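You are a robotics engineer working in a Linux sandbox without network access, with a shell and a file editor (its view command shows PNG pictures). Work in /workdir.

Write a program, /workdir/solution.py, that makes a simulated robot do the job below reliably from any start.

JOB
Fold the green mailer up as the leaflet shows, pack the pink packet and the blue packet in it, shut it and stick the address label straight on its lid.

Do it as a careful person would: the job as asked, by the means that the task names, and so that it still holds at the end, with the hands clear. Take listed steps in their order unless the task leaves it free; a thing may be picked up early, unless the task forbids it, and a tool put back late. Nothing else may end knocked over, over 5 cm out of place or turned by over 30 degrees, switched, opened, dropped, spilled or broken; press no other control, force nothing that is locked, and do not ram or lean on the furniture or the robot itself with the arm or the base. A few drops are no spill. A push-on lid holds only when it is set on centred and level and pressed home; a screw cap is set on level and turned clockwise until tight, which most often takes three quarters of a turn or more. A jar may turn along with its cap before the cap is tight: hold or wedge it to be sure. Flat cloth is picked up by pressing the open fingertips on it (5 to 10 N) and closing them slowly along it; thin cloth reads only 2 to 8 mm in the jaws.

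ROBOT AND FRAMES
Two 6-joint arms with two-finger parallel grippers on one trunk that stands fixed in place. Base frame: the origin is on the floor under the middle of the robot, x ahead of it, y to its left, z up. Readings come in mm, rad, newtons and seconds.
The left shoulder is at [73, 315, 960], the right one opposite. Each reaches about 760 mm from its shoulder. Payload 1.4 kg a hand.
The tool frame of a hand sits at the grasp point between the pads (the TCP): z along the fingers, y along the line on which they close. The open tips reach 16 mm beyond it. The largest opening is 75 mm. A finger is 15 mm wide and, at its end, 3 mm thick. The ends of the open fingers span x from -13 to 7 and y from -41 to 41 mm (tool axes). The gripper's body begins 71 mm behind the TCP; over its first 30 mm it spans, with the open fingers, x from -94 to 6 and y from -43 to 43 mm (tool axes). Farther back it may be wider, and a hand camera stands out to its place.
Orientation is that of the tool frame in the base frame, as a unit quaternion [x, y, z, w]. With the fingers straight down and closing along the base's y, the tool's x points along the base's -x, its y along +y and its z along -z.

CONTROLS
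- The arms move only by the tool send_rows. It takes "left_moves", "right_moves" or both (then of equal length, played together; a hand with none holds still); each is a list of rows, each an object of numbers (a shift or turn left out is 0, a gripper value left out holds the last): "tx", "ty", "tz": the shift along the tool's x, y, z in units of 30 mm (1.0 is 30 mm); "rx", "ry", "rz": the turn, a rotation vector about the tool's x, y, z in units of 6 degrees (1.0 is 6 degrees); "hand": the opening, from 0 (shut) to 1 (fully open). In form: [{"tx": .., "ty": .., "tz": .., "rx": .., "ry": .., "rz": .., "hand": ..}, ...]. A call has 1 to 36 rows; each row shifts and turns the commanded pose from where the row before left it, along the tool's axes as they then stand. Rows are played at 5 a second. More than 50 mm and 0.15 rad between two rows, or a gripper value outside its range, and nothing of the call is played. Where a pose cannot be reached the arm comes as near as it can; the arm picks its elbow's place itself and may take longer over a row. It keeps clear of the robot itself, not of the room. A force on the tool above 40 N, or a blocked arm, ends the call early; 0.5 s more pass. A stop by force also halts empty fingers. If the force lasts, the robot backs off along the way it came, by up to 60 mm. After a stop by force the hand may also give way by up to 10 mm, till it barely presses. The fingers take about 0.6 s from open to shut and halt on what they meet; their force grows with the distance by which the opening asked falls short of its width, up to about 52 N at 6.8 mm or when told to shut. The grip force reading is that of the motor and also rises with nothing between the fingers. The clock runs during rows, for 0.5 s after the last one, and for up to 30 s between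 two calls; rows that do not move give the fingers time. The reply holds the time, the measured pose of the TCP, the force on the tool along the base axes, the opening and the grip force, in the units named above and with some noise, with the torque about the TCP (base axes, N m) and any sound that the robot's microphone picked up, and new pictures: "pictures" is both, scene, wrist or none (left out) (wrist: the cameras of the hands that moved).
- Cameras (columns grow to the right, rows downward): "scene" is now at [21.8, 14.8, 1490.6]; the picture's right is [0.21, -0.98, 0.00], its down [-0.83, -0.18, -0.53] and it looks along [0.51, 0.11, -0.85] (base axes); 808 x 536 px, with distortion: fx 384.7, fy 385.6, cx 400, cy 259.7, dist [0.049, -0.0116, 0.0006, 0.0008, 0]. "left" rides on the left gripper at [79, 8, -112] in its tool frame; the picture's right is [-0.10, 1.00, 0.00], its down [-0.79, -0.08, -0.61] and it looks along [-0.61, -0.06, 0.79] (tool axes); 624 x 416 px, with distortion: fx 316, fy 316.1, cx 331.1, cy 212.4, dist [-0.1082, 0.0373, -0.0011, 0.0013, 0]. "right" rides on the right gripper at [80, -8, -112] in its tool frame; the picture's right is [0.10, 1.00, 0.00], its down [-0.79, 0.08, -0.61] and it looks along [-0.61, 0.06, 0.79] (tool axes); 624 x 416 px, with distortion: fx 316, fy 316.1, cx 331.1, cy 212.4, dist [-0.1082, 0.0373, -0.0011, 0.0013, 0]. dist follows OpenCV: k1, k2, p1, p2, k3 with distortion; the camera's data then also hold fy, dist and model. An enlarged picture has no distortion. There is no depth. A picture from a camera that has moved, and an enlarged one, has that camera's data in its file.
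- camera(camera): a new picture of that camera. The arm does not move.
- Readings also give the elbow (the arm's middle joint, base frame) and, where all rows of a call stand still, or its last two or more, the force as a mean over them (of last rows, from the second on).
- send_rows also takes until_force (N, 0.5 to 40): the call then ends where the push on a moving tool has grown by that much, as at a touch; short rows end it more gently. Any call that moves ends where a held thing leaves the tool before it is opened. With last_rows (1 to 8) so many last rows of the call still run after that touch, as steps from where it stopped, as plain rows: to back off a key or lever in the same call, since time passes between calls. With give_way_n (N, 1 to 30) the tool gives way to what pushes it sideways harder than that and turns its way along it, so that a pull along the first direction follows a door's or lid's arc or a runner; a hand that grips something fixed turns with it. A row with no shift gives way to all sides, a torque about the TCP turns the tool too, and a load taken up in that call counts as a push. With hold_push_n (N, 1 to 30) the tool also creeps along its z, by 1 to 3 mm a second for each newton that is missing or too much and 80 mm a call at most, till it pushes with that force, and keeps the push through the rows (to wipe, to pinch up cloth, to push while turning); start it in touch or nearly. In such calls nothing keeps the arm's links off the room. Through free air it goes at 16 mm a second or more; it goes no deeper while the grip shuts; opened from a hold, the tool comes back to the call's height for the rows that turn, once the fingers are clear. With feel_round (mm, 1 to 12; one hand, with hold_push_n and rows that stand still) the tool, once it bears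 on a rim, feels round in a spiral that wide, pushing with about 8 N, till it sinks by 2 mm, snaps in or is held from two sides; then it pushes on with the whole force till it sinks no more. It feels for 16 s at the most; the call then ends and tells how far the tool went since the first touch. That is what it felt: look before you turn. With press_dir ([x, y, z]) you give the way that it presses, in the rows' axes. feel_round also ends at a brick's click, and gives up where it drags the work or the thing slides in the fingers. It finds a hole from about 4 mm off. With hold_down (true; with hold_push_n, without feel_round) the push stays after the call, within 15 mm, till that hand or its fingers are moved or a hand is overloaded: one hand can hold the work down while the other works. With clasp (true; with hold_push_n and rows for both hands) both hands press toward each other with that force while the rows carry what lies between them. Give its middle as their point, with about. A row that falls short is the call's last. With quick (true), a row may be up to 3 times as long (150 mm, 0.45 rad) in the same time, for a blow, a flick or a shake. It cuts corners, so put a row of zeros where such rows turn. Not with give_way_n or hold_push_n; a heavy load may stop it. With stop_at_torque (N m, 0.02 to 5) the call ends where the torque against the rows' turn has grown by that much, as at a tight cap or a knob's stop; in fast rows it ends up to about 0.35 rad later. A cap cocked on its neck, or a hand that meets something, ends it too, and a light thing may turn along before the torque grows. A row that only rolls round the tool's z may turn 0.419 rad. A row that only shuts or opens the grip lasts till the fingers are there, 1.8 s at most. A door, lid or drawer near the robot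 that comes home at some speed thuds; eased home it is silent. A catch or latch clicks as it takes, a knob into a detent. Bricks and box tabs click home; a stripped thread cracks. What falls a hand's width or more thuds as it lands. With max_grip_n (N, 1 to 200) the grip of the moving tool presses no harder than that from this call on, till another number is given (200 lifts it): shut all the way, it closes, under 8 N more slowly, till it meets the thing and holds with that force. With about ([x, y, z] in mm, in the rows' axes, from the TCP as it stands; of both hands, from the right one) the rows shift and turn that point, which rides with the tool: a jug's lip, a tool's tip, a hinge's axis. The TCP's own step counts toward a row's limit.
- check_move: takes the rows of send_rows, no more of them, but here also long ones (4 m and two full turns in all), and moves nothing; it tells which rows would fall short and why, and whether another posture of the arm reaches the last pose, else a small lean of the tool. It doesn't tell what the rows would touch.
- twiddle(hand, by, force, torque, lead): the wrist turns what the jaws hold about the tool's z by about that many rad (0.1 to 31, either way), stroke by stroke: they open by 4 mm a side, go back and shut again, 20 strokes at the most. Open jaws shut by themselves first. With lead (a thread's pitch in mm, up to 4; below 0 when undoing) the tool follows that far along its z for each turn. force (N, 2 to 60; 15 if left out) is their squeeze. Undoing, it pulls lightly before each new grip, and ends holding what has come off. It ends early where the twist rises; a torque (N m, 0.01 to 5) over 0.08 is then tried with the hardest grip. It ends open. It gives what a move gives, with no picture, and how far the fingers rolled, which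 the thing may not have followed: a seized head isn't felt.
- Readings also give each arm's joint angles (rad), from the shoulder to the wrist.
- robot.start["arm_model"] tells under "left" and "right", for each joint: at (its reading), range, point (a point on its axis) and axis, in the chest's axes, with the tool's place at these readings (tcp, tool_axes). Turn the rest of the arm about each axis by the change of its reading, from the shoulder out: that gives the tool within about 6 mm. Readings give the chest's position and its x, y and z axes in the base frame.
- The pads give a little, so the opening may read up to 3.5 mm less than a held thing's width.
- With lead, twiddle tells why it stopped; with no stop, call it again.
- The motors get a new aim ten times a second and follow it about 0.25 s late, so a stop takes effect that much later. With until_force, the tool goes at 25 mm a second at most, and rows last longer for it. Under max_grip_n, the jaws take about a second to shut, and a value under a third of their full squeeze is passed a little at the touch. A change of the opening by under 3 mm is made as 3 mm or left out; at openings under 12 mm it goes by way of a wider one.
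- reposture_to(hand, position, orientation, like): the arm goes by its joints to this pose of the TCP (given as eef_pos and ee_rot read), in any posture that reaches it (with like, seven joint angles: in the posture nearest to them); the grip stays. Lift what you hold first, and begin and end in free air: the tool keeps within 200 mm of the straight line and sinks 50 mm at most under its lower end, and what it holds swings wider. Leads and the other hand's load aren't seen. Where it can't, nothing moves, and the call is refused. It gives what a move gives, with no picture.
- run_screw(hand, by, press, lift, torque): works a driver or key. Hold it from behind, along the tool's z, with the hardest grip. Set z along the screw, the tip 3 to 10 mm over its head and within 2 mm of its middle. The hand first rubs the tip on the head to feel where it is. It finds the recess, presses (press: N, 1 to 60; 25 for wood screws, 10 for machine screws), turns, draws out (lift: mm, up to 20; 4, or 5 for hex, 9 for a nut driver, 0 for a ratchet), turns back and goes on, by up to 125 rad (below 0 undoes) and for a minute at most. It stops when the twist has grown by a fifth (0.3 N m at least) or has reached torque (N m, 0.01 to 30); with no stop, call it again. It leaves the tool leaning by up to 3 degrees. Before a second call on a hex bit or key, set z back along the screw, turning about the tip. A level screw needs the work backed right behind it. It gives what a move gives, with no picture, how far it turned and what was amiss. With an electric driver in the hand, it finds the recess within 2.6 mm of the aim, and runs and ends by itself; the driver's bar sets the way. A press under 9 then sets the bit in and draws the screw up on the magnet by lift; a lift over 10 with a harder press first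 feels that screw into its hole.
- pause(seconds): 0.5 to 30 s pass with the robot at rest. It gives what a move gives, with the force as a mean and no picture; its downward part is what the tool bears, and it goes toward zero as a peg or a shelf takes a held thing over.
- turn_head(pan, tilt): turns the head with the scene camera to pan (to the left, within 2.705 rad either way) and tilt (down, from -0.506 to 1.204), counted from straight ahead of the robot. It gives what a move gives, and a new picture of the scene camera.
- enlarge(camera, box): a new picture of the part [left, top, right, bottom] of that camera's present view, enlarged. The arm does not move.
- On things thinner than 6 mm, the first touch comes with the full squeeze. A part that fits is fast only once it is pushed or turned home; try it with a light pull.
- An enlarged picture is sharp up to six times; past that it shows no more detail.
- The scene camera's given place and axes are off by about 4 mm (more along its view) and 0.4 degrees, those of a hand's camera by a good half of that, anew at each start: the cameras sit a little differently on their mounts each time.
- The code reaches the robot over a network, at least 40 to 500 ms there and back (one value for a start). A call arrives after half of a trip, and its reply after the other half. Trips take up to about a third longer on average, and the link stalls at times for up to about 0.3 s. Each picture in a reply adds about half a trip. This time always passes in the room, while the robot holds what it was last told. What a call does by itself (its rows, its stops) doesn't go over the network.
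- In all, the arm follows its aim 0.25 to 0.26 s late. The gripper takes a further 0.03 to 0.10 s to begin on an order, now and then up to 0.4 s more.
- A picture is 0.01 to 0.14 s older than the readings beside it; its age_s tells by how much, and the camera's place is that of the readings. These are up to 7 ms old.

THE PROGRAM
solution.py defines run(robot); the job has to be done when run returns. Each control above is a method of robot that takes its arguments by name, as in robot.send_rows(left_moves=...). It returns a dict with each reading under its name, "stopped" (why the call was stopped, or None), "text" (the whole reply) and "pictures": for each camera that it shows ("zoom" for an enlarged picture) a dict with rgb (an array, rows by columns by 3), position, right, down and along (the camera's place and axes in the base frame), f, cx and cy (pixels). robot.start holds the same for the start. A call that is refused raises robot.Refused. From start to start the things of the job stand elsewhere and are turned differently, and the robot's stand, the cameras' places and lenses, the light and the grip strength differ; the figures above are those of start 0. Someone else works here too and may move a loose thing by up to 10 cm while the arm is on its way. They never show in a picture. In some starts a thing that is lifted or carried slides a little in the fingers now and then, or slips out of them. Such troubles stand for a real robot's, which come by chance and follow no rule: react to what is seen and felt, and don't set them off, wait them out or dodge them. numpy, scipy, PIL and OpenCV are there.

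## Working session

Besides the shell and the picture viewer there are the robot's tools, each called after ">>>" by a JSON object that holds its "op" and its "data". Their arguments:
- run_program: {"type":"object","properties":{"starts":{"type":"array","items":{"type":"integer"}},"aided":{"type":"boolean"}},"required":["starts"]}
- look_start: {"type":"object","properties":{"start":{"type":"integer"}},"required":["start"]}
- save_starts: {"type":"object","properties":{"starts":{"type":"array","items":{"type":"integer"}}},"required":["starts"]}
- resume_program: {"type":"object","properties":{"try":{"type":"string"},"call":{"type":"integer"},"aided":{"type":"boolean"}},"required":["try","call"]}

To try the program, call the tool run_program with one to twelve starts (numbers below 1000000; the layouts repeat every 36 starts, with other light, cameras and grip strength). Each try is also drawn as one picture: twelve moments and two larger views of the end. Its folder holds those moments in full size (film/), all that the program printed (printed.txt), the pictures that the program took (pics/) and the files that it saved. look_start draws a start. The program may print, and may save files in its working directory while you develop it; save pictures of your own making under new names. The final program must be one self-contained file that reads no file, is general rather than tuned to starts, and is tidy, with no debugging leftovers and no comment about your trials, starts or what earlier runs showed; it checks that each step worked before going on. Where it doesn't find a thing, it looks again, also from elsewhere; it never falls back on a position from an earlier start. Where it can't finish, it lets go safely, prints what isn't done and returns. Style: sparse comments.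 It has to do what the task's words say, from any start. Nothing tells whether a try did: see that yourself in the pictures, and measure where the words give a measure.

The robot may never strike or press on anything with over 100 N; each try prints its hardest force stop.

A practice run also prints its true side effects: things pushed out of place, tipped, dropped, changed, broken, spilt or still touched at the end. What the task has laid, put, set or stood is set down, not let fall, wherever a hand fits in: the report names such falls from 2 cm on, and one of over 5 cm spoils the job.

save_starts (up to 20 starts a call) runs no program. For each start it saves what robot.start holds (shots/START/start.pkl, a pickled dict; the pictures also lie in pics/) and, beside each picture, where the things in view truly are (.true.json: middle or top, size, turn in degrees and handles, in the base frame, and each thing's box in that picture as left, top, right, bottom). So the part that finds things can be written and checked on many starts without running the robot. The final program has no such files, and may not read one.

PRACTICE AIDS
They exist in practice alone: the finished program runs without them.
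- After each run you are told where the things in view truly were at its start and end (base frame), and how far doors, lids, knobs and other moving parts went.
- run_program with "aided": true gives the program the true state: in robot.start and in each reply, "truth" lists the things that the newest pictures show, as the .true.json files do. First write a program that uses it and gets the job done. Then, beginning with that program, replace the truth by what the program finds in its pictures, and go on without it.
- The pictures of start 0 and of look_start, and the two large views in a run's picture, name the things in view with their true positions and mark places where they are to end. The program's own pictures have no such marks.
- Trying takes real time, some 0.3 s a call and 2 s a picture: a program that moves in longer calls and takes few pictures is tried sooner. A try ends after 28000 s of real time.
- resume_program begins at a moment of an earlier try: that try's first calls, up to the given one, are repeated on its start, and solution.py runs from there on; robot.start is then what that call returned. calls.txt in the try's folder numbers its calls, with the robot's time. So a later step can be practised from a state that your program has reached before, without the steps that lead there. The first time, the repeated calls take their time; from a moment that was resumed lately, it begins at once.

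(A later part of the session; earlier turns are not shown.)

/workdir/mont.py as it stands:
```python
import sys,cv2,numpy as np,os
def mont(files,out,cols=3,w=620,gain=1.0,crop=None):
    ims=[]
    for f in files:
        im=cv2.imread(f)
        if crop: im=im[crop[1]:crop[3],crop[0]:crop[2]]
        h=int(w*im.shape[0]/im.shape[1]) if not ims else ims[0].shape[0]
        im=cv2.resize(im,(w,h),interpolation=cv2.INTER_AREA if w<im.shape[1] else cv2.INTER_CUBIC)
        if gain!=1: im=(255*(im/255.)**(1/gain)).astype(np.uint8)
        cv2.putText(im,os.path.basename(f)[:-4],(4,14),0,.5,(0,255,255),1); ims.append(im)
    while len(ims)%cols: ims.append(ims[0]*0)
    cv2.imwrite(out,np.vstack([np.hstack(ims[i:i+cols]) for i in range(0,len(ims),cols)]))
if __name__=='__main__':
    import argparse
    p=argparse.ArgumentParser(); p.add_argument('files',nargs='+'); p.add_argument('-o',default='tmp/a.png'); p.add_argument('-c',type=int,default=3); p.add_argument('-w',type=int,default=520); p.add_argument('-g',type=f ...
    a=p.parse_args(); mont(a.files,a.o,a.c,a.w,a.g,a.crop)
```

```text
Could not raise the front wall: the card does not follow the hand.
Could not pack the blue packet: there is no room to carry the blue packet.

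start 468: the program ran to its end; ended at 1415 s after 721 calls; force stops 1, the hardest at 40 N; side effects: none; picture: runs/110_start468/film.png
truly, at the start (base frame, mm): green mailer middle [430.0, 100.0, 742.0], turned -122.0 degrees; pink packet middle [414.0, 411.0, 749.0], turned 113.0 degrees; green mailer inside top [434.0, 97.0, 743.0], turned -122.0 degrees; blue packet middle [561.0, 435.0, 749.0], turned -86.0 degrees; address label middle [653.0, -192.0, 815.0], turned -121.0 degrees; green mailer right front ear middle [296.0, 51.0, 742.0], turned to -0.0 degrees (shut 90.0, open 0.0); green mailer right inner wall middle [331.0, -62.0, 742.0], turned to -0.0 degrees (shut 90.0, open 0.0); green mailer right wall top middle [349.0, -32.0, 742.0], turned to -0.0 degrees (shut 90.0, open 0.0); green mailer right outer wall middle [368.0, -3.0, 742.0], turned to -0.0 degrees (shut 90.0, open 0.0); green mailer front wall middle [354.0, 147.0, 742.0], turned to -0.0 degrees (shut 90.0, open 0.0); green mailer right back ear middle [448.0, -42.0, 742.0], turned to -0.0 degrees (shut 90.0, open 0.0); green mailer left front ear middle [413.0, 241.0, 742.0], turned to -0.0 degrees (shut 90.0, open 0.0); green mailer back wall middle [508.0, 52.0, 742.0], turned to -0.1 degrees (shut 90.0, open 0.0); green mailer left outer wall middle [493.0, 202.0, 742.0], turned to -0.0 degrees (shut 90.0, open 0.0); green mailer left wall top middle [512.0, 231.0, 742.0], turned to -0.0 degrees (shut 90.0, open 0.0); green mailer right lid wing middle [531.0, -80.0, 742.0], turned to -0.0 degrees (shut 90.0, open 0.0)
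truly, at the end (base frame, mm): green mailer middle [420.0, -80.0, 741.0], turned -83.0 degrees; blue packet middle [426.0, -53.0, 752.0], turned -174.0 degrees; address label middle [422.0, -100.0, 804.0], turned -83.0 degrees; green mailer right wall top middle [431.0, -165.0, 805.0], turned to 90.4 degrees (shut 90.0, open 0.0); green mailer right front ear middle [398.0, -169.0, 772.0], turned to 89.5 degrees (shut 90.0, open 0.0); green mailer right outer wall middle [431.0, -168.0, 773.0], turned to 89.6 degrees (shut 90.0, open 0.0); green mailer right inner wall middle [430.0, -161.0, 773.0], turned to 88.9 degrees (shut 90.0, open 0.0); green mailer right lid wing middle [430.0, -155.0, 779.0], turned to 94.0 degrees (shut 90.0, open 0.0); teal swab middle [582.0, -427.0, 755.0], turned 4.0 degrees; teal swab middle [583.0, -452.0, 755.0], turned 4.0 degrees; oil stained swab middle [585.0, -477.0, 755.0], turned 4.0 degrees; teal swab middle [587.0, -502.0, 755.0], turned 4.0 degrees; teal swab middle [588.0, -527.0, 755.0], turned 4.0 degrees; swab rest middle [587.0, -502.0, 747.0], turned -86.0 degrees; green mailer front wall middle [361.0, -88.0, 773.0], turned to 89.3 degrees (shut 90.0, open 0.0); green mailer tuck flap middle [364.0, -87.0, 772.0], turned to 88.3 degrees (shut 90.0, open 0.0)
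truly, parts that move: green mailer right front ear turns from 90 (shut) to 0 (open) degrees: -0 at the start, -69.2 to 142.1 on the way, 89.5 at the end; green mailer right inner wall turns from 90 (shut) to 0 (open) degrees: -0 at the start, -0 to 112.1 on the way, 88.9 at the end; green mailer right wall top turns from 90 (shut) to 0 (open) degrees: -0 at the start, -0.2 to 99.3 on the way, 90.4 at the end; green mailer right outer wall turns from 90 (shut) to 0 (open) degrees: -0 at the start, -0 to 90.4 on the way, 89.6 at the end; green mailer front wall turns from 90 (shut) to 0 (open) degrees: -0 at the start, -0.1 to 158.2 on the way, 89.3 at the end; green mailer right back ear turns from 90 (shut) to 0 (open) degrees: -0 at the start, -45.4 to 138.5 on the way, 89.5 at the end; green mailer left front ear turns from 90 (shut) to 0 (open) degrees: -0 at the start, -69.2 to 143.2 on the way, 89.5 at the end; green mailer back wall turns from 90 (shut) to 0 (open) degrees: -0.1 at the start, -0.1 to 159.3 on the way, 91 at the end
Could not lay the blank out: a hand was stopped.

start 469: the program ran to its end; ended at 1514 s after 769 calls; force stops 0; side effects: none; picture: runs/110_start469/film.png
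truly, at the start (base frame, mm): green mailer middle [377.0, -92.0, 741.0], turned -89.0 degrees; pink packet middle [364.0, 213.0, 749.0], turned -16.0 degrees; green mailer inside top [381.0, -92.0, 743.0], turned -89.0 degrees; blue packet middle [454.0, 333.0, 749.0], turned 12.0 degrees; address label middle [414.0, -404.0, 815.0], turned -73.0 degrees; green mailer right outer wall middle [380.0, -212.0, 741.0], turned to -0.0 degrees (shut 90.0, open 0.0); green mailer right front ear middle [290.0, -205.0, 741.0], turned to -0.0 degrees (shut 90.0, open 0.0); green mailer right wall top middle [380.0, -247.0, 741.0], turned to 0.0 degrees (shut 90.0, open 0.0); green mailer right inner wall middle [381.0, -281.0, 741.0], turned to 0.0 degrees (shut 90.0, open 0.0); green mailer front wall middle [286.0, -94.0, 741.0], turned to 0.0 degrees (shut 90.0, open 0.0); green mailer right back ear middle [468.0, -201.0, 741.0], turned to 0.0 degrees (shut 90.0, open 0.0); green mailer back wall middle [467.0, -90.0, 741.0], turned to -0.0 degrees (shut 90.0, open 0.0); green mailer left front ear middle [285.0, 17.0, 741.0], turned to -0.0 degrees (shut 90.0, open 0.0); label feeder middle [449.0, -393.0, 777.0], turned -73.0 degrees; green mailer left inner wall middle [372.0, 97.0, 741.0], turned to 0.0 degrees (shut 90.0, open 0.0); green mailer left wall top middle [373.0, 63.0, 741.0], turned to 0.0 degrees (shut 90.0, open 0.0)
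truly, at the end (base frame, mm): green mailer middle [380.0, -200.0, 741.0], turned -77.0 degrees; blue packet middle [377.0, -177.0, 752.0], turned 10.0 degrees; address label middle [384.0, -213.0, 804.0], turned -77.0 degrees; green mailer right wall top middle [399.0, -283.0, 804.0], turned to 90.5 degrees (shut 90.0, open 0.0); green mailer right front ear middle [367.0, -290.0, 772.0], turned to 89.5 degrees (shut 90.0, open 0.0); label feeder middle [449.0, -393.0, 777.0], turned -73.0 degrees; green mailer right outer wall middle [400.0, -287.0, 773.0], turned to 89.6 degrees (shut 90.0, open 0.0); green mailer right lid wing middle [398.0, -273.0, 779.0], turned to 94.2 degrees (shut 90.0, open 0.0); green mailer right inner wall middle [398.0, -280.0, 773.0], turned to 88.9 degrees (shut 90.0, open 0.0); green mailer lid middle [381.0, -200.0, 802.0], turned to 91.4 degrees (shut 90.0, open 0.0); green mailer front wall middle [322.0, -213.0, 773.0], turned to 89.4 degrees (shut 90.0, open 0.0); green mailer tuck flap middle [325.0, -212.0, 772.0], turned to 88.1 degrees (shut 90.0, open 0.0); teal swab middle [428.0, -567.0, 755.0], turned -6.0 degrees; teal swab middle [425.0, -592.0, 755.0], turned -6.0 degrees; oil stained swab middle [422.0, -617.0, 755.0], turned -6.0 degrees; teal swab middle [419.0, -642.0, 755.0], turned -6.0 degrees
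truly, parts that move: green mailer right outer wall turns from 90 (shut) to 0 (open) degrees: -0 at the start, -0 to 90.4 on the way, 89.6 at the end; green mailer right front ear turns from 90 (shut) to 0 (open) degrees: -0 at the start, -69.7 to 149.7 on the way, 89.5 at the end; green mailer right wall top turns from 90 (shut) to 0 (open) degrees: 0 at the start, -0.1 to 98.5 on the way, 90.5 at the end; green mailer right inner wall turns from 90 (shut) to 0 (open) degrees: 0 at the start, 0 to 109 on the way, 88.9 at the end; green mailer front wall turns from 90 (shut) to 0 (open) degrees: 0 at the start, 0 to 158.4 on the way, 89.4 at the end; green mailer right back ear turns from 90 (shut) to 0 (open) degrees: 0 at the start, -43.7 to 139.2 on the way, 89.5 at the end; green mailer back wall turns from 90 (shut) to 0 (open) degrees: -0 at the start, -0 to 161.9 on the way, 90.9 at the end; green mailer left front ear turns from 90 (shut) to 0 (open) degrees: -0 at the start, -69.7 to 139.4 on the way, 89.5 at the end

start 470: the program ran to its end; ended at 1635 s after 800 calls; force stops 0; side effects: none; picture: runs/110_start470/film.png
truly, at the start (base frame, mm): green mailer middle [411.0, -113.0, 741.0], turned -120.0 degrees; pink packet middle [587.0, 105.0, 749.0], turned 84.0 degrees; green mailer inside top [415.0, -115.0, 743.0], turned -120.0 degrees; blue packet middle [511.0, 258.0, 749.0], turned 47.0 degrees; address label middle [604.0, -450.0, 815.0], turned -104.0 degrees; green mailer right outer wall middle [351.0, -217.0, 741.0], turned to -0.0 degrees (shut 90.0, open 0.0); green mailer right wall top middle [333.0, -247.0, 741.0], turned to 0.0 degrees (shut 90.0, open 0.0); green mailer right front ear middle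 [278.0, -164.0, 741.0], turned to -0.0 degrees (shut 90.0, open 0.0); green mailer right inner wall middle [316.0, -276.0, 741.0], turned to 0.0 degrees (shut 90.0, open 0.0); green mailer right back ear middle [432.0, -254.0, 741.0], turned to 0.0 degrees (shut 90.0, open 0.0); green mailer left front ear middle [391.0, 28.0, 741.0], turned to -0.0 degrees (shut 90.0, open 0.0); green mailer front wall middle [334.0, -67.0, 741.0], turned to 0.0 degrees (shut 90.0, open 0.0); green mailer back wall middle [490.0, -159.0, 741.0], turned to -0.0 degrees (shut 90.0, open 0.0); green mailer right lid wing middle [516.0, -291.0, 741.0], turned to 0.0 degrees (shut 90.0, open 0.0); green mailer left outer wall middle [472.0, -9.0, 741.0], turned to -0.0 degrees (shut 90.0, open 0.0); green mailer left wall top middle [490.0, 21.0, 741.0], turned to 0.0 degrees (shut 90.0, open 0.0)
truly, at the end (base frame, mm): green mailer middle [424.0, -21.0, 741.0], turned -78.0 degrees; blue packet middle [426.0, 9.0, 752.0], turned 10.0 degrees; address label middle [428.0, -37.0, 804.0], turned -79.0 degrees; green mailer left wall top middle [407.0, 62.0, 804.0], turned to 90.9 degrees (shut 90.0, open 0.0); green mailer left front ear middle [374.0, 55.0, 772.0], turned to 89.5 degrees (shut 90.0, open 0.0); green mailer left outer wall middle [406.0, 65.0, 773.0], turned to 89.6 degrees (shut 90.0, open 0.0); green mailer left inner wall middle [408.0, 58.0, 773.0], turned to 88.4 degrees (shut 90.0, open 0.0); green mailer left lid wing middle [410.0, 51.0, 779.0], turned to 98.6 degrees (shut 90.0, open 0.0); green mailer right wall top middle [441.0, -105.0, 804.0], turned to 90.7 degrees (shut 90.0, open 0.0); green mailer right front ear middle [409.0, -111.0, 772.0], turned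 to 89.5 degrees (shut 90.0, open 0.0); teal swab middle [496.0, -660.0, 755.0], turned -4.0 degrees; green mailer lid middle [425.0, -21.0, 802.0], turned to 91.2 degrees (shut 90.0, open 0.0); green mailer right outer wall middle [442.0, -108.0, 773.0], turned to 89.6 degrees (shut 90.0, open 0.0)
truly, parts that move: green mailer right outer wall turns from 90 (shut) to 0 (open) degrees: -0 at the start, -0.3 to 90.4 on the way, 89.6 at the end; green mailer right wall top turns from 90 (shut) to 0 (open) degrees: 0 at the start, -0.1 to 97.9 on the way, 90.7 at the end; green mailer right front ear turns from 90 (shut) to 0 (open) degrees: -0 at the start, -65.7 to 145.2 on the way, 89.5 at the end; green mailer right inner wall turns from 90 (shut) to 0 (open) degrees: 0 at the start, 0 to 107.2 on the way, 88.6 at the end; green mailer right back ear turns from 90 (shut) to 0 (open) degrees: 0 at the start, -53.3 to 139.7 on the way, 89.5 at the end; green mailer left front ear turns from 90 (shut) to 0 (open) degrees: -0 at the start, -65.7 to 140.4 on the way, 89.5 at the end; green mailer front wall turns from 90 (shut) to 0 (open) degrees: 0 at the start, 0 to 157.1 on the way, 89.3 at the end; green mailer back wall turns from 90 (shut) to 0 (open) degrees: -0 at the start, -0 to 161.3 on the way, 91.1 at the end

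start 471: the program ran to its end; ended at 1439 s after 767 calls; force stops 0; side effects: none; picture: runs/110_start471/film.png
truly, at the start (base frame, mm): green mailer middle [419.0, -120.0, 742.0], turned -89.0 degrees; pink packet middle [240.0, 92.0, 749.0], turned 17.0 degrees; green mailer inside top [423.0, -120.0, 743.0], turned -89.0 degrees; blue packet middle [358.0, 181.0, 749.0], turned -41.0 degrees; address label middle [419.0, -448.0, 815.0], turned -70.0 degrees; green mailer left front ear middle [328.0, -10.0, 742.0], turned to -0.0 degrees (shut 90.0, open 0.0); green mailer right front ear middle [331.0, -232.0, 742.0], turned to -0.0 degrees (shut 90.0, open 0.0); green mailer right outer wall middle [420.0, -240.0, 742.0], turned to -0.0 degrees (shut 90.0, open 0.0); green mailer front wall middle [328.0, -121.0, 742.0], turned to -0.0 degrees (shut 90.0, open 0.0); green mailer right wall top middle [420.0, -275.0, 742.0], turned to -0.0 degrees (shut 90.0, open 0.0); green mailer left wall top middle [417.0, 35.0, 742.0], turned to -0.0 degrees (shut 90.0, open 0.0); green mailer left inner wall middle [416.0, 69.0, 742.0], turned to -0.0 degrees (shut 90.0, open 0.0); green mailer left outer wall middle [417.0, 0.0, 742.0], turned to -0.0 degrees (shut 90.0, open 0.0); green mailer right inner wall middle [421.0, -309.0, 742.0], turned to -0.0 degrees (shut 90.0, open 0.0); green mailer right back ear middle [509.0, -230.0, 742.0], turned to -0.0 degrees (shut 90.0, open 0.0); green mailer back wall middle [509.0, -119.0, 742.0], turned to -0.0 degrees (shut 90.0, open 0.0)
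truly, at the end (base frame, mm): green mailer middle [375.0, -70.0, 741.0], turned -83.0 degrees; blue packet middle [369.0, -42.0, 752.0], turned 5.0 degrees; address label middle [375.0, -89.0, 804.0], turned -83.0 degrees; label feeder middle [454.0, -435.0, 777.0], turned -70.0 degrees; teal swab middle [448.0, -577.0, 755.0], turned 3.0 degrees; green mailer right wall top middle [385.0, -155.0, 804.0], turned to 91.4 degrees (shut 90.0, open 0.0); teal swab middle [449.0, -602.0, 755.0], turned 3.0 degrees; green mailer right front ear middle [352.0, -159.0, 772.0], turned to 89.5 degrees (shut 90.0, open 0.0); green mailer right outer wall middle [385.0, -158.0, 773.0], turned to 89.6 degrees (shut 90.0, open 0.0); green mailer right inner wall middle [384.0, -151.0, 773.0], turned to 87.9 degrees (shut 90.0, open 0.0); green mailer right lid wing middle [384.0, -145.0, 779.0], turned to 93.9 degrees (shut 90.0, open 0.0); oil stained swab middle [450.0, -627.0, 755.0], turned 3.0 degrees; mailer leaflet middle [621.0, 285.0, 873.0], turned -92.0 degrees; teal swab middle [452.0, -652.0, 755.0], turned 3.0 degrees; swab rest middle [452.0, -652.0, 747.0], turned -87.0 degrees; teal swab middle [453.0, -677.0, 755.0], turned 3.0 degrees
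truly, parts that move: green mailer left front ear turns from 90 (shut) to 0 (open) degrees: -0 at the start, -71.9 to 140.1 on the way, 89.5 at the end; green mailer right front ear turns from 90 (shut) to 0 (open) degrees: -0 at the start, -71.9 to 143.3 on the way, 89.5 at the end; green mailer right outer wall turns from 90 (shut) to 0 (open) degrees: -0 at the start, -0 to 90.4 on the way, 89.6 at the end; green mailer front wall turns from 90 (shut) to 0 (open) degrees: -0 at the start, -0 to 159 on the way, 89.3 at the end; green mailer right wall top turns from 90 (shut) to 0 (open) degrees: -0 at the start, -0 to 92.6 on the way, 91.4 at the end; green mailer left wall top turns from 90 (shut) to 0 (open) degrees: -0 at the start, -0 to 99.9 on the way, 90.9 at the end; green mailer left inner wall turns from 90 (shut) to 0 (open) degrees: -0 at the start, -0 to 109 on the way, 88.5 at the end; green mailer left outer wall turns from 90 (shut) to 0 (open) degrees: -0 at the start, -0 to 90.4 on the way, 89.6 at the end

start 472: the program ran to its end; ended at 1920 s after 854 calls; force stops 0; side effects: none; picture: runs/110_start472/film.png
truly, at the start (base frame, mm): green mailer middle [508.0, -123.0, 742.0], turned 8.0 degrees; pink packet middle [577.0, 227.0, 749.0], turned -63.0 degrees; green mailer inside top [507.0, -119.0, 743.0], turned 8.0 degrees; blue packet middle [428.0, 245.0, 749.0], turned -33.0 degrees; address label middle [441.0, -462.0, 815.0], turned -72.0 degrees; green mailer left lid wing middle [383.0, 41.0, 742.0], turned to -0.0 degrees (shut 90.0, open 0.0); green mailer left inner wall middle [320.0, -149.0, 742.0], turned to -0.0 degrees (shut 90.0, open 0.0); green mailer left wall top middle [354.0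, -145.0, 742.0], turned to -0.0 degrees (shut 90.0, open 0.0); green mailer left outer wall middle [389.0, -140.0, 742.0], turned to -0.0 degrees (shut 90.0, open 0.0); green mailer tuck flap middle [471.0, 139.0, 741.0], turned to 0.0 degrees (shut 90.0, open 0.0); green mailer left front ear middle [410.0, -227.0, 742.0], turned to -0.0 degrees (shut 90.0, open 0.0); green mailer left back ear middle [385.0, -50.0, 742.0], turned to -0.0 degrees (shut 90.0, open 0.0); green mailer lid middle [483.0, 55.0, 742.0], turned to -0.0 degrees (shut 90.0, open 0.0); green mailer back wall middle [495.0, -33.0, 742.0], turned to -0.0 degrees (shut 90.0, open 0.0); green mailer front wall middle [520.0, -213.0, 742.0], turned to -0.0 degrees (shut 90.0, open 0.0); green mailer right lid wing middle [582.0, 69.0, 742.0], turned to -0.0 degrees (shut 90.0, open 0.0)
truly, at the end (base frame, mm): green mailer middle [402.0, -38.0, 741.0], turned -82.0 degrees; blue packet middle [404.0, -10.0, 752.0], turned 8.0 degrees; address label middle [404.0, -51.0, 804.0], turned -82.0 degrees; label feeder middle [476.0, -450.0, 777.0], turned -72.0 degrees; teal swab middle [442.0, -638.0, 755.0], turned -6.0 degrees; green mailer right wall top middle [413.0, -123.0, 804.0], turned to 91.6 degrees (shut 90.0, open 0.0); green mailer left wall top middle [390.0, 46.0, 804.0], turned to 91.0 degrees (shut 90.0, open 0.0); green mailer right front ear middle [380.0, -127.0, 772.0], turned to 89.5 degrees (shut 90.0, open 0.0); teal swab middle [439.0, -662.0, 755.0], turned -6.0 degrees; green mailer right outer wall middle [413.0, -126.0, 773.0], turned to 89.6 degrees (shut 90.0, open 0.0); green mailer left front ear middle [357.0, 42.0, 772.0], turned to 89.5 degrees (shut 90.0,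 open 0.0); green mailer left outer wall middle [390.0, 50.0, 773.0], turned to 89.6 degrees (shut 90.0, open 0.0); green mailer right inner wall middle [412.0, -119.0, 773.0], turned to 87.8 degrees (shut 90.0, open 0.0); green mailer right lid wing middle [412.0, -112.0, 779.0], turned to 94.9 degrees (shut 90.0, open 0.0); green mailer left inner wall middle [391.0, 42.0, 773.0], turned to 88.3 degrees (shut 90.0, open 0.0); oil stained swab middle [436.0, -687.0, 755.0], turned -6.0 degrees
truly, parts that move: green mailer left lid wing turns from 90 (shut) to 0 (open) degrees: -0 at the start, -0.9 to 140 on the way, 98.3 at the end; green mailer left inner wall turns from 90 (shut) to 0 (open) degrees: -0 at the start, -0 to 103.5 on the way, 88.3 at the end; green mailer left wall top turns from 90 (shut) to 0 (open) degrees: -0 at the start, -0.3 to 98.3 on the way, 91 at the end; green mailer left outer wall turns from 90 (shut) to 0 (open) degrees: -0 at the start, -0 to 90.4 on the way, 89.6 at the end; green mailer tuck flap turns from 90 (shut) to 0 (open) degrees: 0 at the start, 0 to 115.6 on the way, 88.3 at the end; green mailer left front ear turns from 90 (shut) to 0 (open) degrees: -0 at the start, -71.7 to 139.7 on the way, 89.5 at the end; green mailer left back ear turns from 90 (shut) to 0 (open) degrees: -0 at the start, -76.2 to 144.2 on the way, 89.5 at the end; green mailer lid turns from 90 (shut) to 0 (open) degrees: -0 at the start, -52.7 to 91.3 on the way, 91.3 at the end

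start 473: the program ran to its end; ended at 1763 s after 830 calls; force stops 0; side effects: none; picture: runs/110_start473/film.png
truly, at the start (base frame, mm): green mailer middle [364.0, -8.0, 742.0], turned -2.0 degrees; pink packet middle [286.0, 386.0, 749.0], turned 111.0 degrees; green mailer inside top [364.0, -4.0, 743.0], turned -2.0 degrees; blue packet middle [451.0, 397.0, 749.0], turned -107.0 degrees; address label middle [395.0, -253.0, 815.0], turned -109.0 degrees; green mailer left outer wall middle [244.0, -5.0, 742.0], turned to -0.0 degrees (shut 90.0, open 0.0); green mailer left wall top middle [209.0, -4.0, 742.0], turned to -0.0 degrees (shut 90.0, open 0.0); green mailer left front ear middle [250.0, -94.0, 742.0], turned to -0.0 degrees (shut 90.0, open 0.0); green mailer left inner wall middle [175.0, -3.0, 741.0], turned to -0.0 degrees (shut 90.0, open 0.0); green mailer left back ear middle [255.0, 84.0, 742.0], turned to -0.0 degrees (shut 90.0, open 0.0); green mailer front wall middle [361.0, -99.0, 742.0], turned to -0.0 degrees (shut 90.0, open 0.0); green mailer back wall middle [366.0, 82.0, 742.0], turned to -0.1 degrees (shut 90.0, open 0.0); green mailer tuck flap middle [372.0, 256.0, 742.0], turned to 0.0 degrees (shut 90.0, open 0.0); green mailer lid middle [369.0, 171.0, 742.0], turned to 0.0 degrees (shut 90.0, open 0.0); green mailer left lid wing middle [269.0, 175.0, 742.0], turned to -0.0 degrees (shut 90.0, open 0.0); green mailer right lid wing middle [469.0, 169.0, 742.0], turned to -0.0 degrees (shut 90.0, open 0.0)
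truly, at the end (base frame, mm): green mailer middle [376.0, -75.0, 741.0], turned -77.0 degrees; blue packet middle [380.0, -43.0, 752.0], turned -170.0 degrees; address label middle [379.0, -95.0, 804.0], turned -78.0 degrees; teal swab middle [451.0, -461.0, 755.0], turned 2.0 degrees; label feeder middle [430.0, -265.0, 777.0], turned -109.0 degrees; teal swab middle [452.0, -486.0, 755.0], turned 2.0 degrees; oil stained swab middle [453.0, -511.0, 755.0], turned 2.0 degrees; teal swab middle [454.0, -536.0, 755.0], turned 2.0 degrees; swab rest middle [454.0, -536.0, 747.0], turned -88.0 degrees; teal swab middle [456.0, -561.0, 755.0], turned 2.0 degrees; green mailer right wall top middle [395.0, -158.0, 805.0], turned to 90.4 degrees (shut 90.0, open 0.0); teal swab middle [457.0, -586.0, 755.0], turned 2.0 degrees; green mailer right front ear middle [363.0, -165.0, 772.0], turned to 89.5 degrees (shut 90.0, open 0.0); green mailer right outer wall middle [396.0, -161.0, 773.0], turned to 89.6 degrees (shut 90.0, open 0.0); teal swab middle [458.0, -611.0, 755.0], turned 2.0 degrees; green mailer right lid wing middle [393.0, -149.0, 779.0], turned to 93.5 degrees (shut 90.0, open 0.0)
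truly, parts that move: green mailer left outer wall turns from 90 (shut) to 0 (open) degrees: -0 at the start, -0.2 to 90.4 on the way, 89.6 at the end; green mailer left wall top turns from 90 (shut) to 0 (open) degrees: -0 at the start, -0.1 to 98.3 on the way, 91.2 at the end; green mailer left front ear turns from 90 (shut) to 0 (open) degrees: -0 at the start, -69.2 to 141.7 on the way, 89.5 at the end; green mailer left inner wall turns from 90 (shut) to 0 (open) degrees: -0 at the start, -0 to 110.7 on the way, 88.1 at the end; green mailer left back ear turns from 90 (shut) to 0 (open) degrees: -0 at the start, -74.3 to 143.1 on the way, 89.5 at the end; green mailer front wall turns from 90 (shut) to 0 (open) degrees: -0 at the start, -0 to 158.2 on the way, 89.3 at the end; green mailer back wall turns from 90 (shut) to 0 (open) degrees: -0.1 at the start, -0.1 to 161.1 on the way, 91 at the end; green mailer tuck flap turns from 90 (shut) to 0 (open) degrees: 0 at the start, 0 to 115.6 on the way, 88.3 at the end

start 474: the program ran to its end; ended at 1817 s after 809 calls; force stops 0; side effects: none; picture: runs/110_start474/film.png
truly, at the start (base frame, mm): green mailer middle [439.0, 66.0, 742.0], turned -87.0 degrees; pink packet middle [293.0, 384.0, 749.0], turned 34.0 degrees; green mailer inside top [443.0, 66.0, 743.0], turned -87.0 degrees; blue packet middle [441.0, 268.0, 752.0], turned -117.0 degrees; address label middle [540.0, -277.0, 815.0], turned -57.0 degrees; green mailer left inner wall middle [431.0, 255.0, 742.0], turned to -0.1 degrees (shut 90.0, open 0.0); green mailer right front ear middle [356.0, -49.0, 742.0], turned to -0.0 degrees (shut 90.0, open 0.0); green mailer left wall top middle [432.0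, 221.0, 742.0], turned to -0.1 degrees (shut 90.0, open 0.0); green mailer front wall middle [349.0, 62.0, 742.0], turned to -0.0 degrees (shut 90.0, open 0.0); green mailer left outer wall middle [434.0, 186.0, 742.0], turned to 0.1 degrees (shut 90.0, open 0.0); green mailer left front ear middle [345.0, 173.0, 742.0], turned to -0.0 degrees (shut 90.0, open 0.0); green mailer right outer wall middle [445.0, -54.0, 742.0], turned to 0.0 degrees (shut 90.0, open 0.0); green mailer right wall top middle [447.0, -89.0, 742.0], turned to -0.0 degrees (shut 90.0, open 0.0); green mailer right inner wall middle [448.0, -123.0, 742.0], turned to 0.0 degrees (shut 90.0, open 0.0); green mailer left back ear middle [523.0, 181.0, 741.0], turned to -0.0 degrees (shut 90.0, open 0.0); mailer leaflet middle [618.0, 425.0, 873.0], turned -87.0 degrees
truly, at the end (base frame, mm): green mailer middle [380.0, -132.0, 741.0], turned -85.0 degrees; blue packet middle [380.0, -106.0, 752.0], turned -176.0 degrees; address label middle [379.0, -150.0, 804.0], turned -85.0 degrees; teal swab middle [426.0, -437.0, 755.0], turned 2.0 degrees; teal swab middle [427.0, -462.0, 755.0], turned 2.0 degrees; green mailer right wall top middle [388.0, -217.0, 804.0], turned to 90.7 degrees (shut 90.0, open 0.0); oil stained swab middle [427.0, -487.0, 755.0], turned 2.0 degrees; teal swab middle [428.0, -512.0, 755.0], turned 2.0 degrees; teal swab middle [429.0, -537.0, 755.0], turned 2.0 degrees; green mailer right front ear middle [355.0, -220.0, 772.0], turned to 89.5 degrees (shut 90.0, open 0.0); swab rest middle [428.0, -512.0, 747.0], turned -88.0 degrees; green mailer right outer wall middle [388.0, -220.0, 773.0], turned to 89.6 degrees (shut 90.0, open 0.0); green mailer right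 lid wing middle [388.0, -207.0, 779.0], turned to 95.1 degrees (shut 90.0, open 0.0); teal swab middle [430.0, -562.0, 755.0], turned 2.0 degrees; green mailer right inner wall middle [387.0, -213.0, 773.0], turned to 88.6 degrees (shut 90.0, open 0.0); teal swab middle [431.0, -587.0, 755.0], turned 2.0 degrees
truly, parts that move: green mailer left inner wall turns from 90 (shut) to 0 (open) degrees: -0.1 at the start, -0.1 to 113.3 on the way, 88.9 at the end; green mailer right front ear turns from 90 (shut) to 0 (open) degrees: -0 at the start, -75.1 to 138.9 on the way, 89.5 at the end; green mailer left wall top turns from 90 (shut) to 0 (open) degrees: -0.1 at the start, -0.1 to 98.1 on the way, 90.5 at the end; green mailer front wall turns from 90 (shut) to 0 (open) degrees: -0 at the start, -0 to 160.1 on the way, 89.4 at the end; green mailer left outer wall turns from 90 (shut) to 0 (open) degrees: 0.1 at the start, 0 to 90.4 on the way, 89.6 at the end; green mailer left front ear turns from 90 (shut) to 0 (open) degrees: -0 at the start, -75.1 to 145.6 on the way, 89.5 at the end; green mailer right outer wall turns from 90 (shut) to 0 (open) degrees: 0 at the start, 0 to 90.4 on the way, 89.6 at the end; green mailer right wall top turns from 90 (shut) to 0 (open) degrees: -0 at the start, -0 to 97.9 on the way, 90.7 at the end

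start 475: the program ran to its end; ended at 1793 s after 815 calls; force stops 0; side effects: none; picture: runs/110_start475/film.png
truly, at the start (base frame, mm): green mailer middle [484.0, -113.0, 742.0], turned -120.0 degrees; pink packet middle [351.0, 186.0, 749.0], turned 98.0 degrees; green mailer inside top [488.0, -115.0, 743.0], turned -120.0 degrees; blue packet middle [498.0, 286.0, 749.0], turned -90.0 degrees; address label middle [427.0, -411.0, 815.0], turned -98.0 degrees; green mailer right front ear middle [351.0, -164.0, 742.0], turned to -0.0 degrees (shut 90.0, open 0.0); green mailer right outer wall middle [424.0, -217.0, 742.0], turned to -0.0 degrees (shut 90.0, open 0.0); green mailer right wall top middle [406.0, -247.0, 742.0], turned to -0.0 degrees (shut 90.0, open 0.0); green mailer right inner wall middle [389.0, -276.0, 742.0], turned to -0.0 degrees (shut 90.0, open 0.0); green mailer front wall middle [406.0, -68.0, 742.0], turned to -0.0 degrees (shut 90.0, open 0.0); green mailer left front ear middle [463.0, 28.0, 742.0], turned to -0.0 degrees (shut 90.0, open 0.0); green mailer right back ear middle [506.0, -254.0, 742.0], turned to -0.0 degrees (shut 90.0, open 0.0); green mailer back wall middle [563.0, -159.0, 742.0], turned to -0.0 degrees (shut 90.0, open 0.0); label feeder middle [464.0, -416.0, 777.0], turned -98.0 degrees; green mailer left outer wall middle [545.0, -9.0, 742.0], turned to -0.0 degrees (shut 90.0, open 0.0); green mailer left wall top middle [562.0, 21.0, 742.0], turned to -0.0 degrees (shut 90.0, open 0.0)
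truly, at the end (base frame, mm): green mailer middle [381.0, -197.0, 741.0], turned -79.0 degrees; blue packet middle [380.0, -170.0, 752.0], turned -171.0 degrees; address label middle [383.0, -211.0, 804.0], turned -78.0 degrees; green mailer right wall top middle [398.0, -281.0, 804.0], turned to 90.5 degrees (shut 90.0, open 0.0); green mailer right front ear middle [365.0, -287.0, 772.0], turned to 89.5 degrees (shut 90.0, open 0.0); green mailer right outer wall middle [398.0, -284.0, 773.0], turned to 89.6 degrees (shut 90.0, open 0.0); label feeder middle [464.0, -416.0, 777.0], turned -98.0 degrees; green mailer right lid wing middle [396.0, -270.0, 779.0], turned to 95.4 degrees (shut 90.0, open 0.0); green mailer right inner wall middle [397.0, -277.0, 773.0], turned to 88.9 degrees (shut 90.0, open 0.0); green mailer lid middle [381.0, -197.0, 802.0], turned to 91.4 degrees (shut 90.0, open 0.0); green mailer front wall middle [323.0, -209.0, 773.0], turned to 89.4 degrees (shut 90.0, open 0.0); green mailer tuck flap middle [326.0, -208.0, 772.0], turned to 88.2 degrees (shut 90.0, open 0.0); green mailer back wall middle [438.0, -186.0, 773.0], turned to 90.9 degrees (shut 90.0, open 0.0); green mailer left wall top middle [364.0, -113.0, 804.0], turned to 90.6 degrees (shut 90.0, open 0.0); green mailer left lid wing middle [367.0, -125.0, 779.0], turned to 98.2 degrees (shut 90.0, open 0.0); green mailer left front ear middle [332.0, -120.0, 772.0], turned to 89.5 degrees (shut 90.0, open 0.0)
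truly, parts that move: green mailer right front ear turns from 90 (shut) to 0 (open) degrees: -0 at the start, -68.6 to 142.4 on the way, 89.5 at the end; green mailer right outer wall turns from 90 (shut) to 0 (open) degrees: -0 at the start, -0.7 to 90.4 on the way, 89.6 at the end; green mailer right wall top turns from 90 (shut) to 0 (open) degrees: -0 at the start, -0.1 to 90.8 on the way, 90.5 at the end; green mailer right inner wall turns from 90 (shut) to 0 (open) degrees: -0 at the start, -0 to 108.7 on the way, 88.9 at the end; green mailer front wall turns from 90 (shut) to 0 (open) degrees: -0 at the start, -0 to 158 on the way, 89.4 at the end; green mailer left front ear turns from 90 (shut) to 0 (open) degrees: -0 at the start, -68.6 to 142.4 on the way, 89.5 at the end; green mailer right back ear turns from 90 (shut) to 0 (open) degrees: -0 at the start, -26 to 139.1 on the way, 89.5 at the end; green mailer back wall turns from 90 (shut) to 0 (open) degrees: -0 at the start, -0 to 153.4 on the way, 90.9 at the end
Could not lock the left side: a hand was stopped.

start 476: the program ran to its end; ended at 1550 s after 767 calls; force stops 0; side effects: none; picture: runs/110_start476/film.png
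truly, at the start (base frame, mm): green mailer middle [350.0, -8.0, 741.0], turned -91.0 degrees; pink packet middle [356.0, 340.0, 749.0], turned 138.0 degrees; green mailer inside top [354.0, -8.0, 743.0], turned -91.0 degrees; blue packet middle [517.0, 209.0, 749.0], turned -39.0 degrees; address label middle [591.0, -330.0, 815.0], turned -93.0 degrees; green mailer right outer wall middle [349.0, -128.0, 741.0], turned to -0.0 degrees (shut 90.0, open 0.0); green mailer right wall top middle [348.0, -163.0, 741.0], turned to 0.0 degrees (shut 90.0, open 0.0); green mailer right front ear middle [260.0, -118.0, 741.0], turned to -0.0 degrees (shut 90.0, open 0.0); green mailer right inner wall middle [348.0, -197.0, 741.0], turned to 0.0 degrees (shut 90.0, open 0.0); green mailer right back ear middle [438.0, -120.0, 741.0], turned to 0.0 degrees (shut 90.0, open 0.0); green mailer front wall middle [260.0, -7.0, 741.0], turned to 0.0 degrees (shut 90.0, open 0.0); green mailer left wall top middle [351.0, 147.0, 741.0], turned to 0.0 degrees (shut 90.0, open 0.0); green mailer left outer wall middle [351.0, 112.0, 741.0], turned to -0.0 degrees (shut 90.0, open 0.0); green mailer left front ear middle [262.0, 104.0, 741.0], turned to -0.0 degrees (shut 90.0, open 0.0); green mailer left inner wall middle [352.0, 181.0, 741.0], turned to 0.0 degrees (shut 90.0, open 0.0); green mailer back wall middle [441.0, -9.0, 741.0], turned to -0.0 degrees (shut 90.0, open 0.0)
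truly, at the end (base frame, mm): green mailer middle [373.0, -149.0, 741.0], turned -83.0 degrees; blue packet middle [374.0, -120.0, 752.0], turned 6.0 degrees; address label middle [375.0, -166.0, 804.0], turned -83.0 degrees; green mailer right wall top middle [384.0, -233.0, 804.0], turned to 92.8 degrees (shut 90.0, open 0.0); green mailer right front ear middle [351.0, -237.0, 772.0], turned to 89.5 degrees (shut 90.0, open 0.0); green mailer right outer wall middle [384.0, -237.0, 773.0], turned to 89.6 degrees (shut 90.0, open 0.0); green mailer right lid wing middle [383.0, -224.0, 779.0], turned to 93.4 degrees (shut 90.0, open 0.0); green mailer right inner wall middle [383.0, -230.0, 773.0], turned to 86.5 degrees (shut 90.0, open 0.0); green mailer lid middle [374.0, -149.0, 802.0], turned to 91.3 degrees (shut 90.0, open 0.0); green mailer front wall middle [314.0, -156.0, 773.0], turned to 89.3 degrees (shut 90.0, open 0.0); green mailer tuck flap middle [317.0, -156.0, 772.0], turned to 88.3 degrees (shut 90.0, open 0.0); teal swab middle [513.0, -537.0, 755.0], turned 5.0 degrees; teal swab middle [515.0, -562.0, 755.0], turned 5.0 degrees; oil stained swab middle [517.0, -587.0, 755.0], turned 5.0 degrees; teal swab middle [519.0, -612.0, 755.0], turned 5.0 degrees; green mailer back wall middle [431.0, -142.0, 773.0], turned to 91.0 degrees (shut 90.0, open 0.0)
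truly, parts that move: green mailer right outer wall turns from 90 (shut) to 0 (open) degrees: -0 at the start, -0 to 90.4 on the way, 89.6 at the end; green mailer right wall top turns from 90 (shut) to 0 (open) degrees: 0 at the start, -0.2 to 99.6 on the way, 92.8 at the end; green mailer right front ear turns from 90 (shut) to 0 (open) degrees: -0 at the start, -68.9 to 142.5 on the way, 89.5 at the end; green mailer right inner wall turns from 90 (shut) to 0 (open) degrees: 0 at the start, 0 to 109.8 on the way, 86.5 at the end; green mailer right back ear turns from 90 (shut) to 0 (open) degrees: 0 at the start, -43.6 to 140.7 on the way, 89.5 at the end; green mailer front wall turns from 90 (shut) to 0 (open) degrees: 0 at the start, 0 to 158.1 on the way, 89.3 at the end; green mailer left wall top turns from 90 (shut) to 0 (open) degrees: 0 at the start, -0.1 to 98.3 on the way, 91.3 at the end; green mailer left outer wall turns from 90 (shut) to 0 (open) degrees: -0 at the start, -0 to 90.4 on the way, 89.6 at the end
Could not fold the right back ear: there is no room to fold an ear.
```

```bash
cd /workdir && cmp solution.py tmp/final_v4.py && cmp solution.py runs/110_start476/solution.py && echo same
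F=""; for s in 496 466 467 468 469 470 471 472 473 474 475 476; do F="$F $(ls runs/110_start$s/pics/*zoom*.png | tail -1)"; done; python3 mont.py $F -c 4 -w 450; cp tmp/a.png tmp/end110.png
cat > tmp/packed.py <<'E'
import glob,os
for s in (496,466,467,468,469,470,471,472,473,474,475,476):
    fs=sorted(glob.glob(f'runs/110_start{s}/pics/*.png'),key=lambda f:int(os.path.basename(f).split('_')[0]))
    i=max(k for k,f in enumerate(fs) if 'zoom' not in f)
    print(fs[i+3])
E
python3 mont.py $(python3 tmp/packed.py) -c 4 -w 450; cp tmp/a.png tmp/packed110.png
```

```text
same
```

View /workdir/tmp/end110.png

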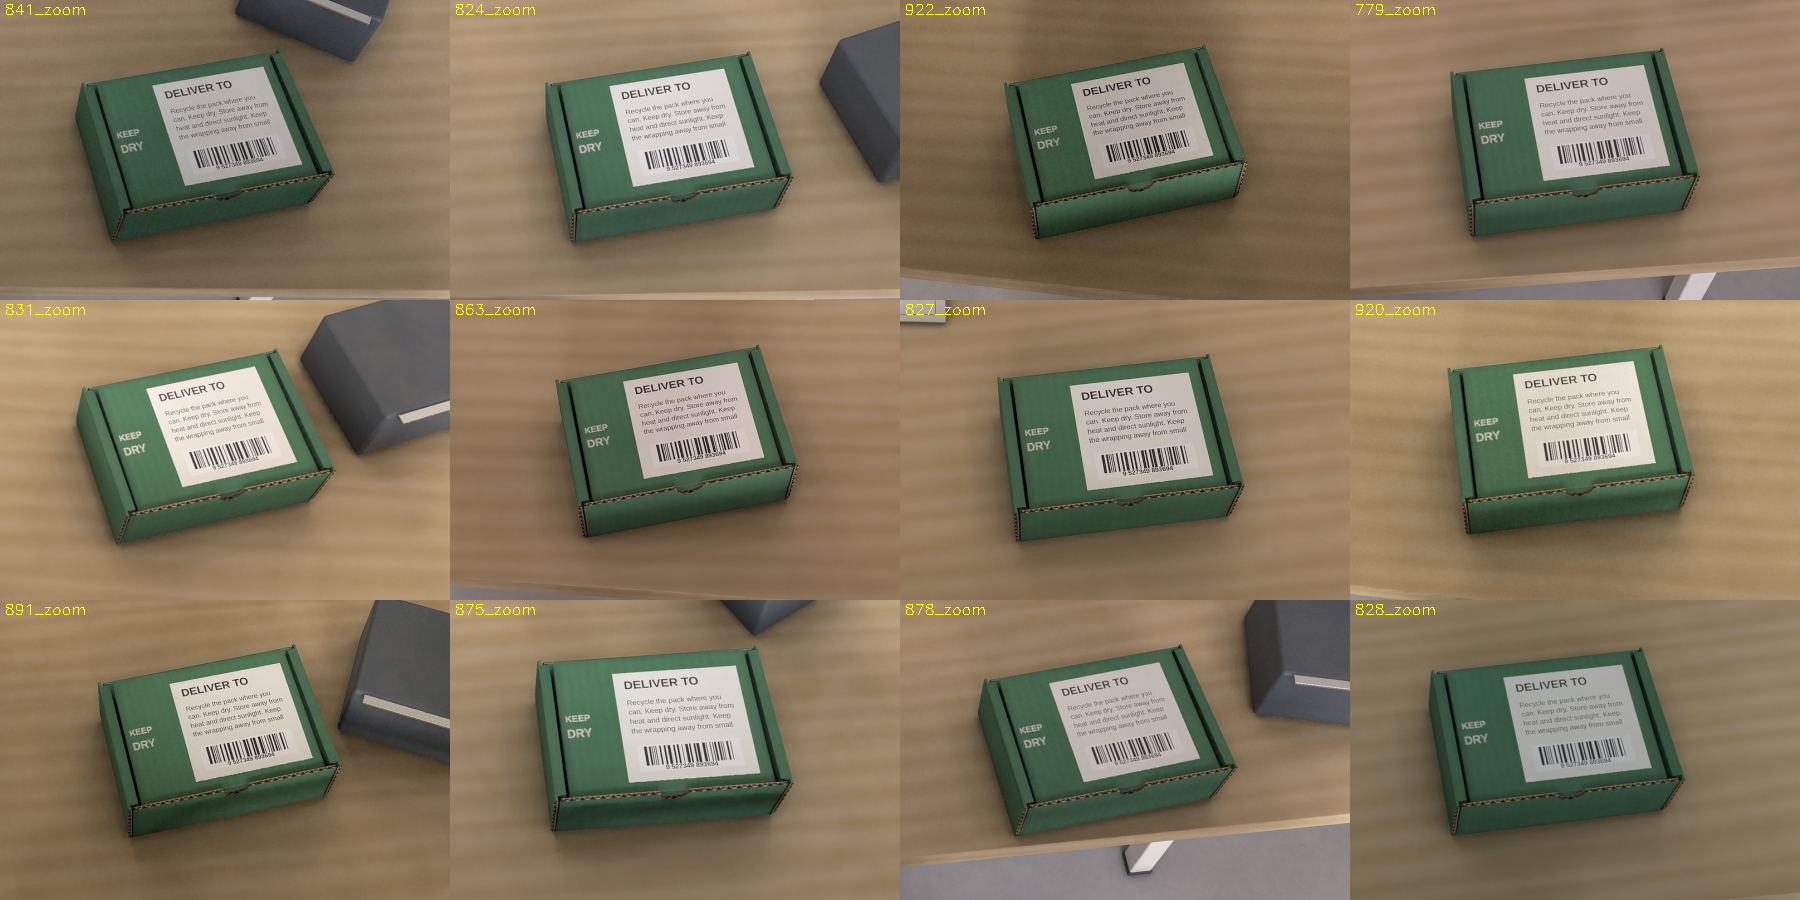

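View /workdir/tmp/packed110.png

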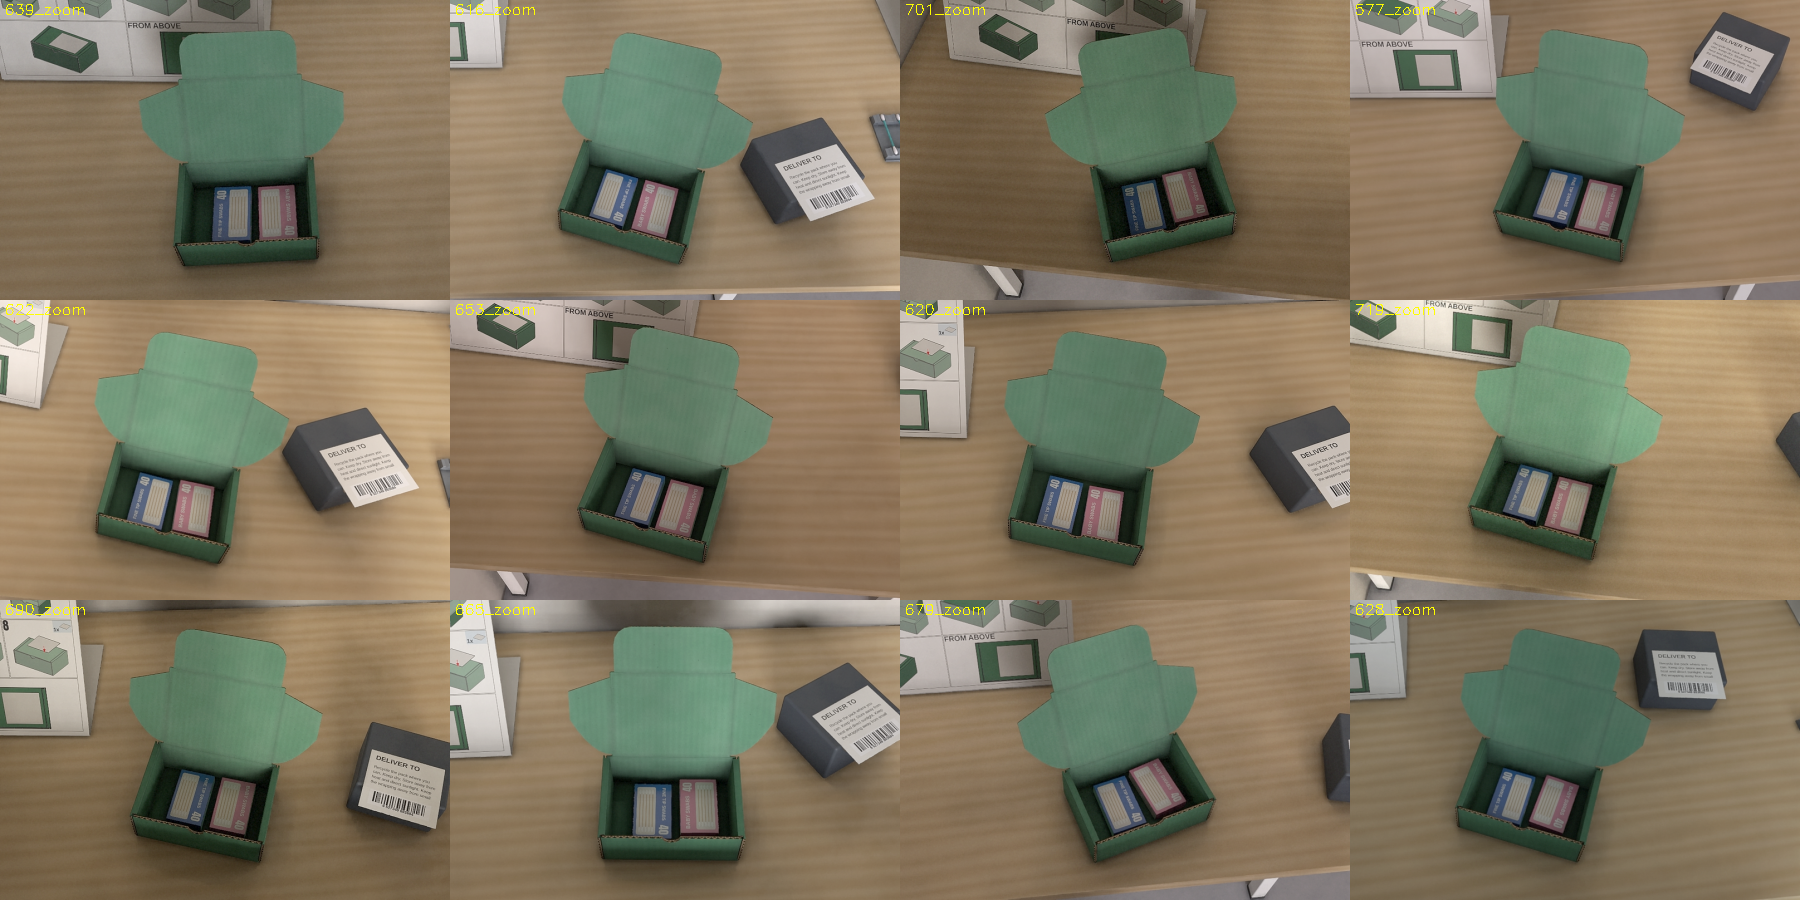

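```bash
cd /workdir
cmp solution.py tmp/final_v4.py && echo same
```

```text
same
```

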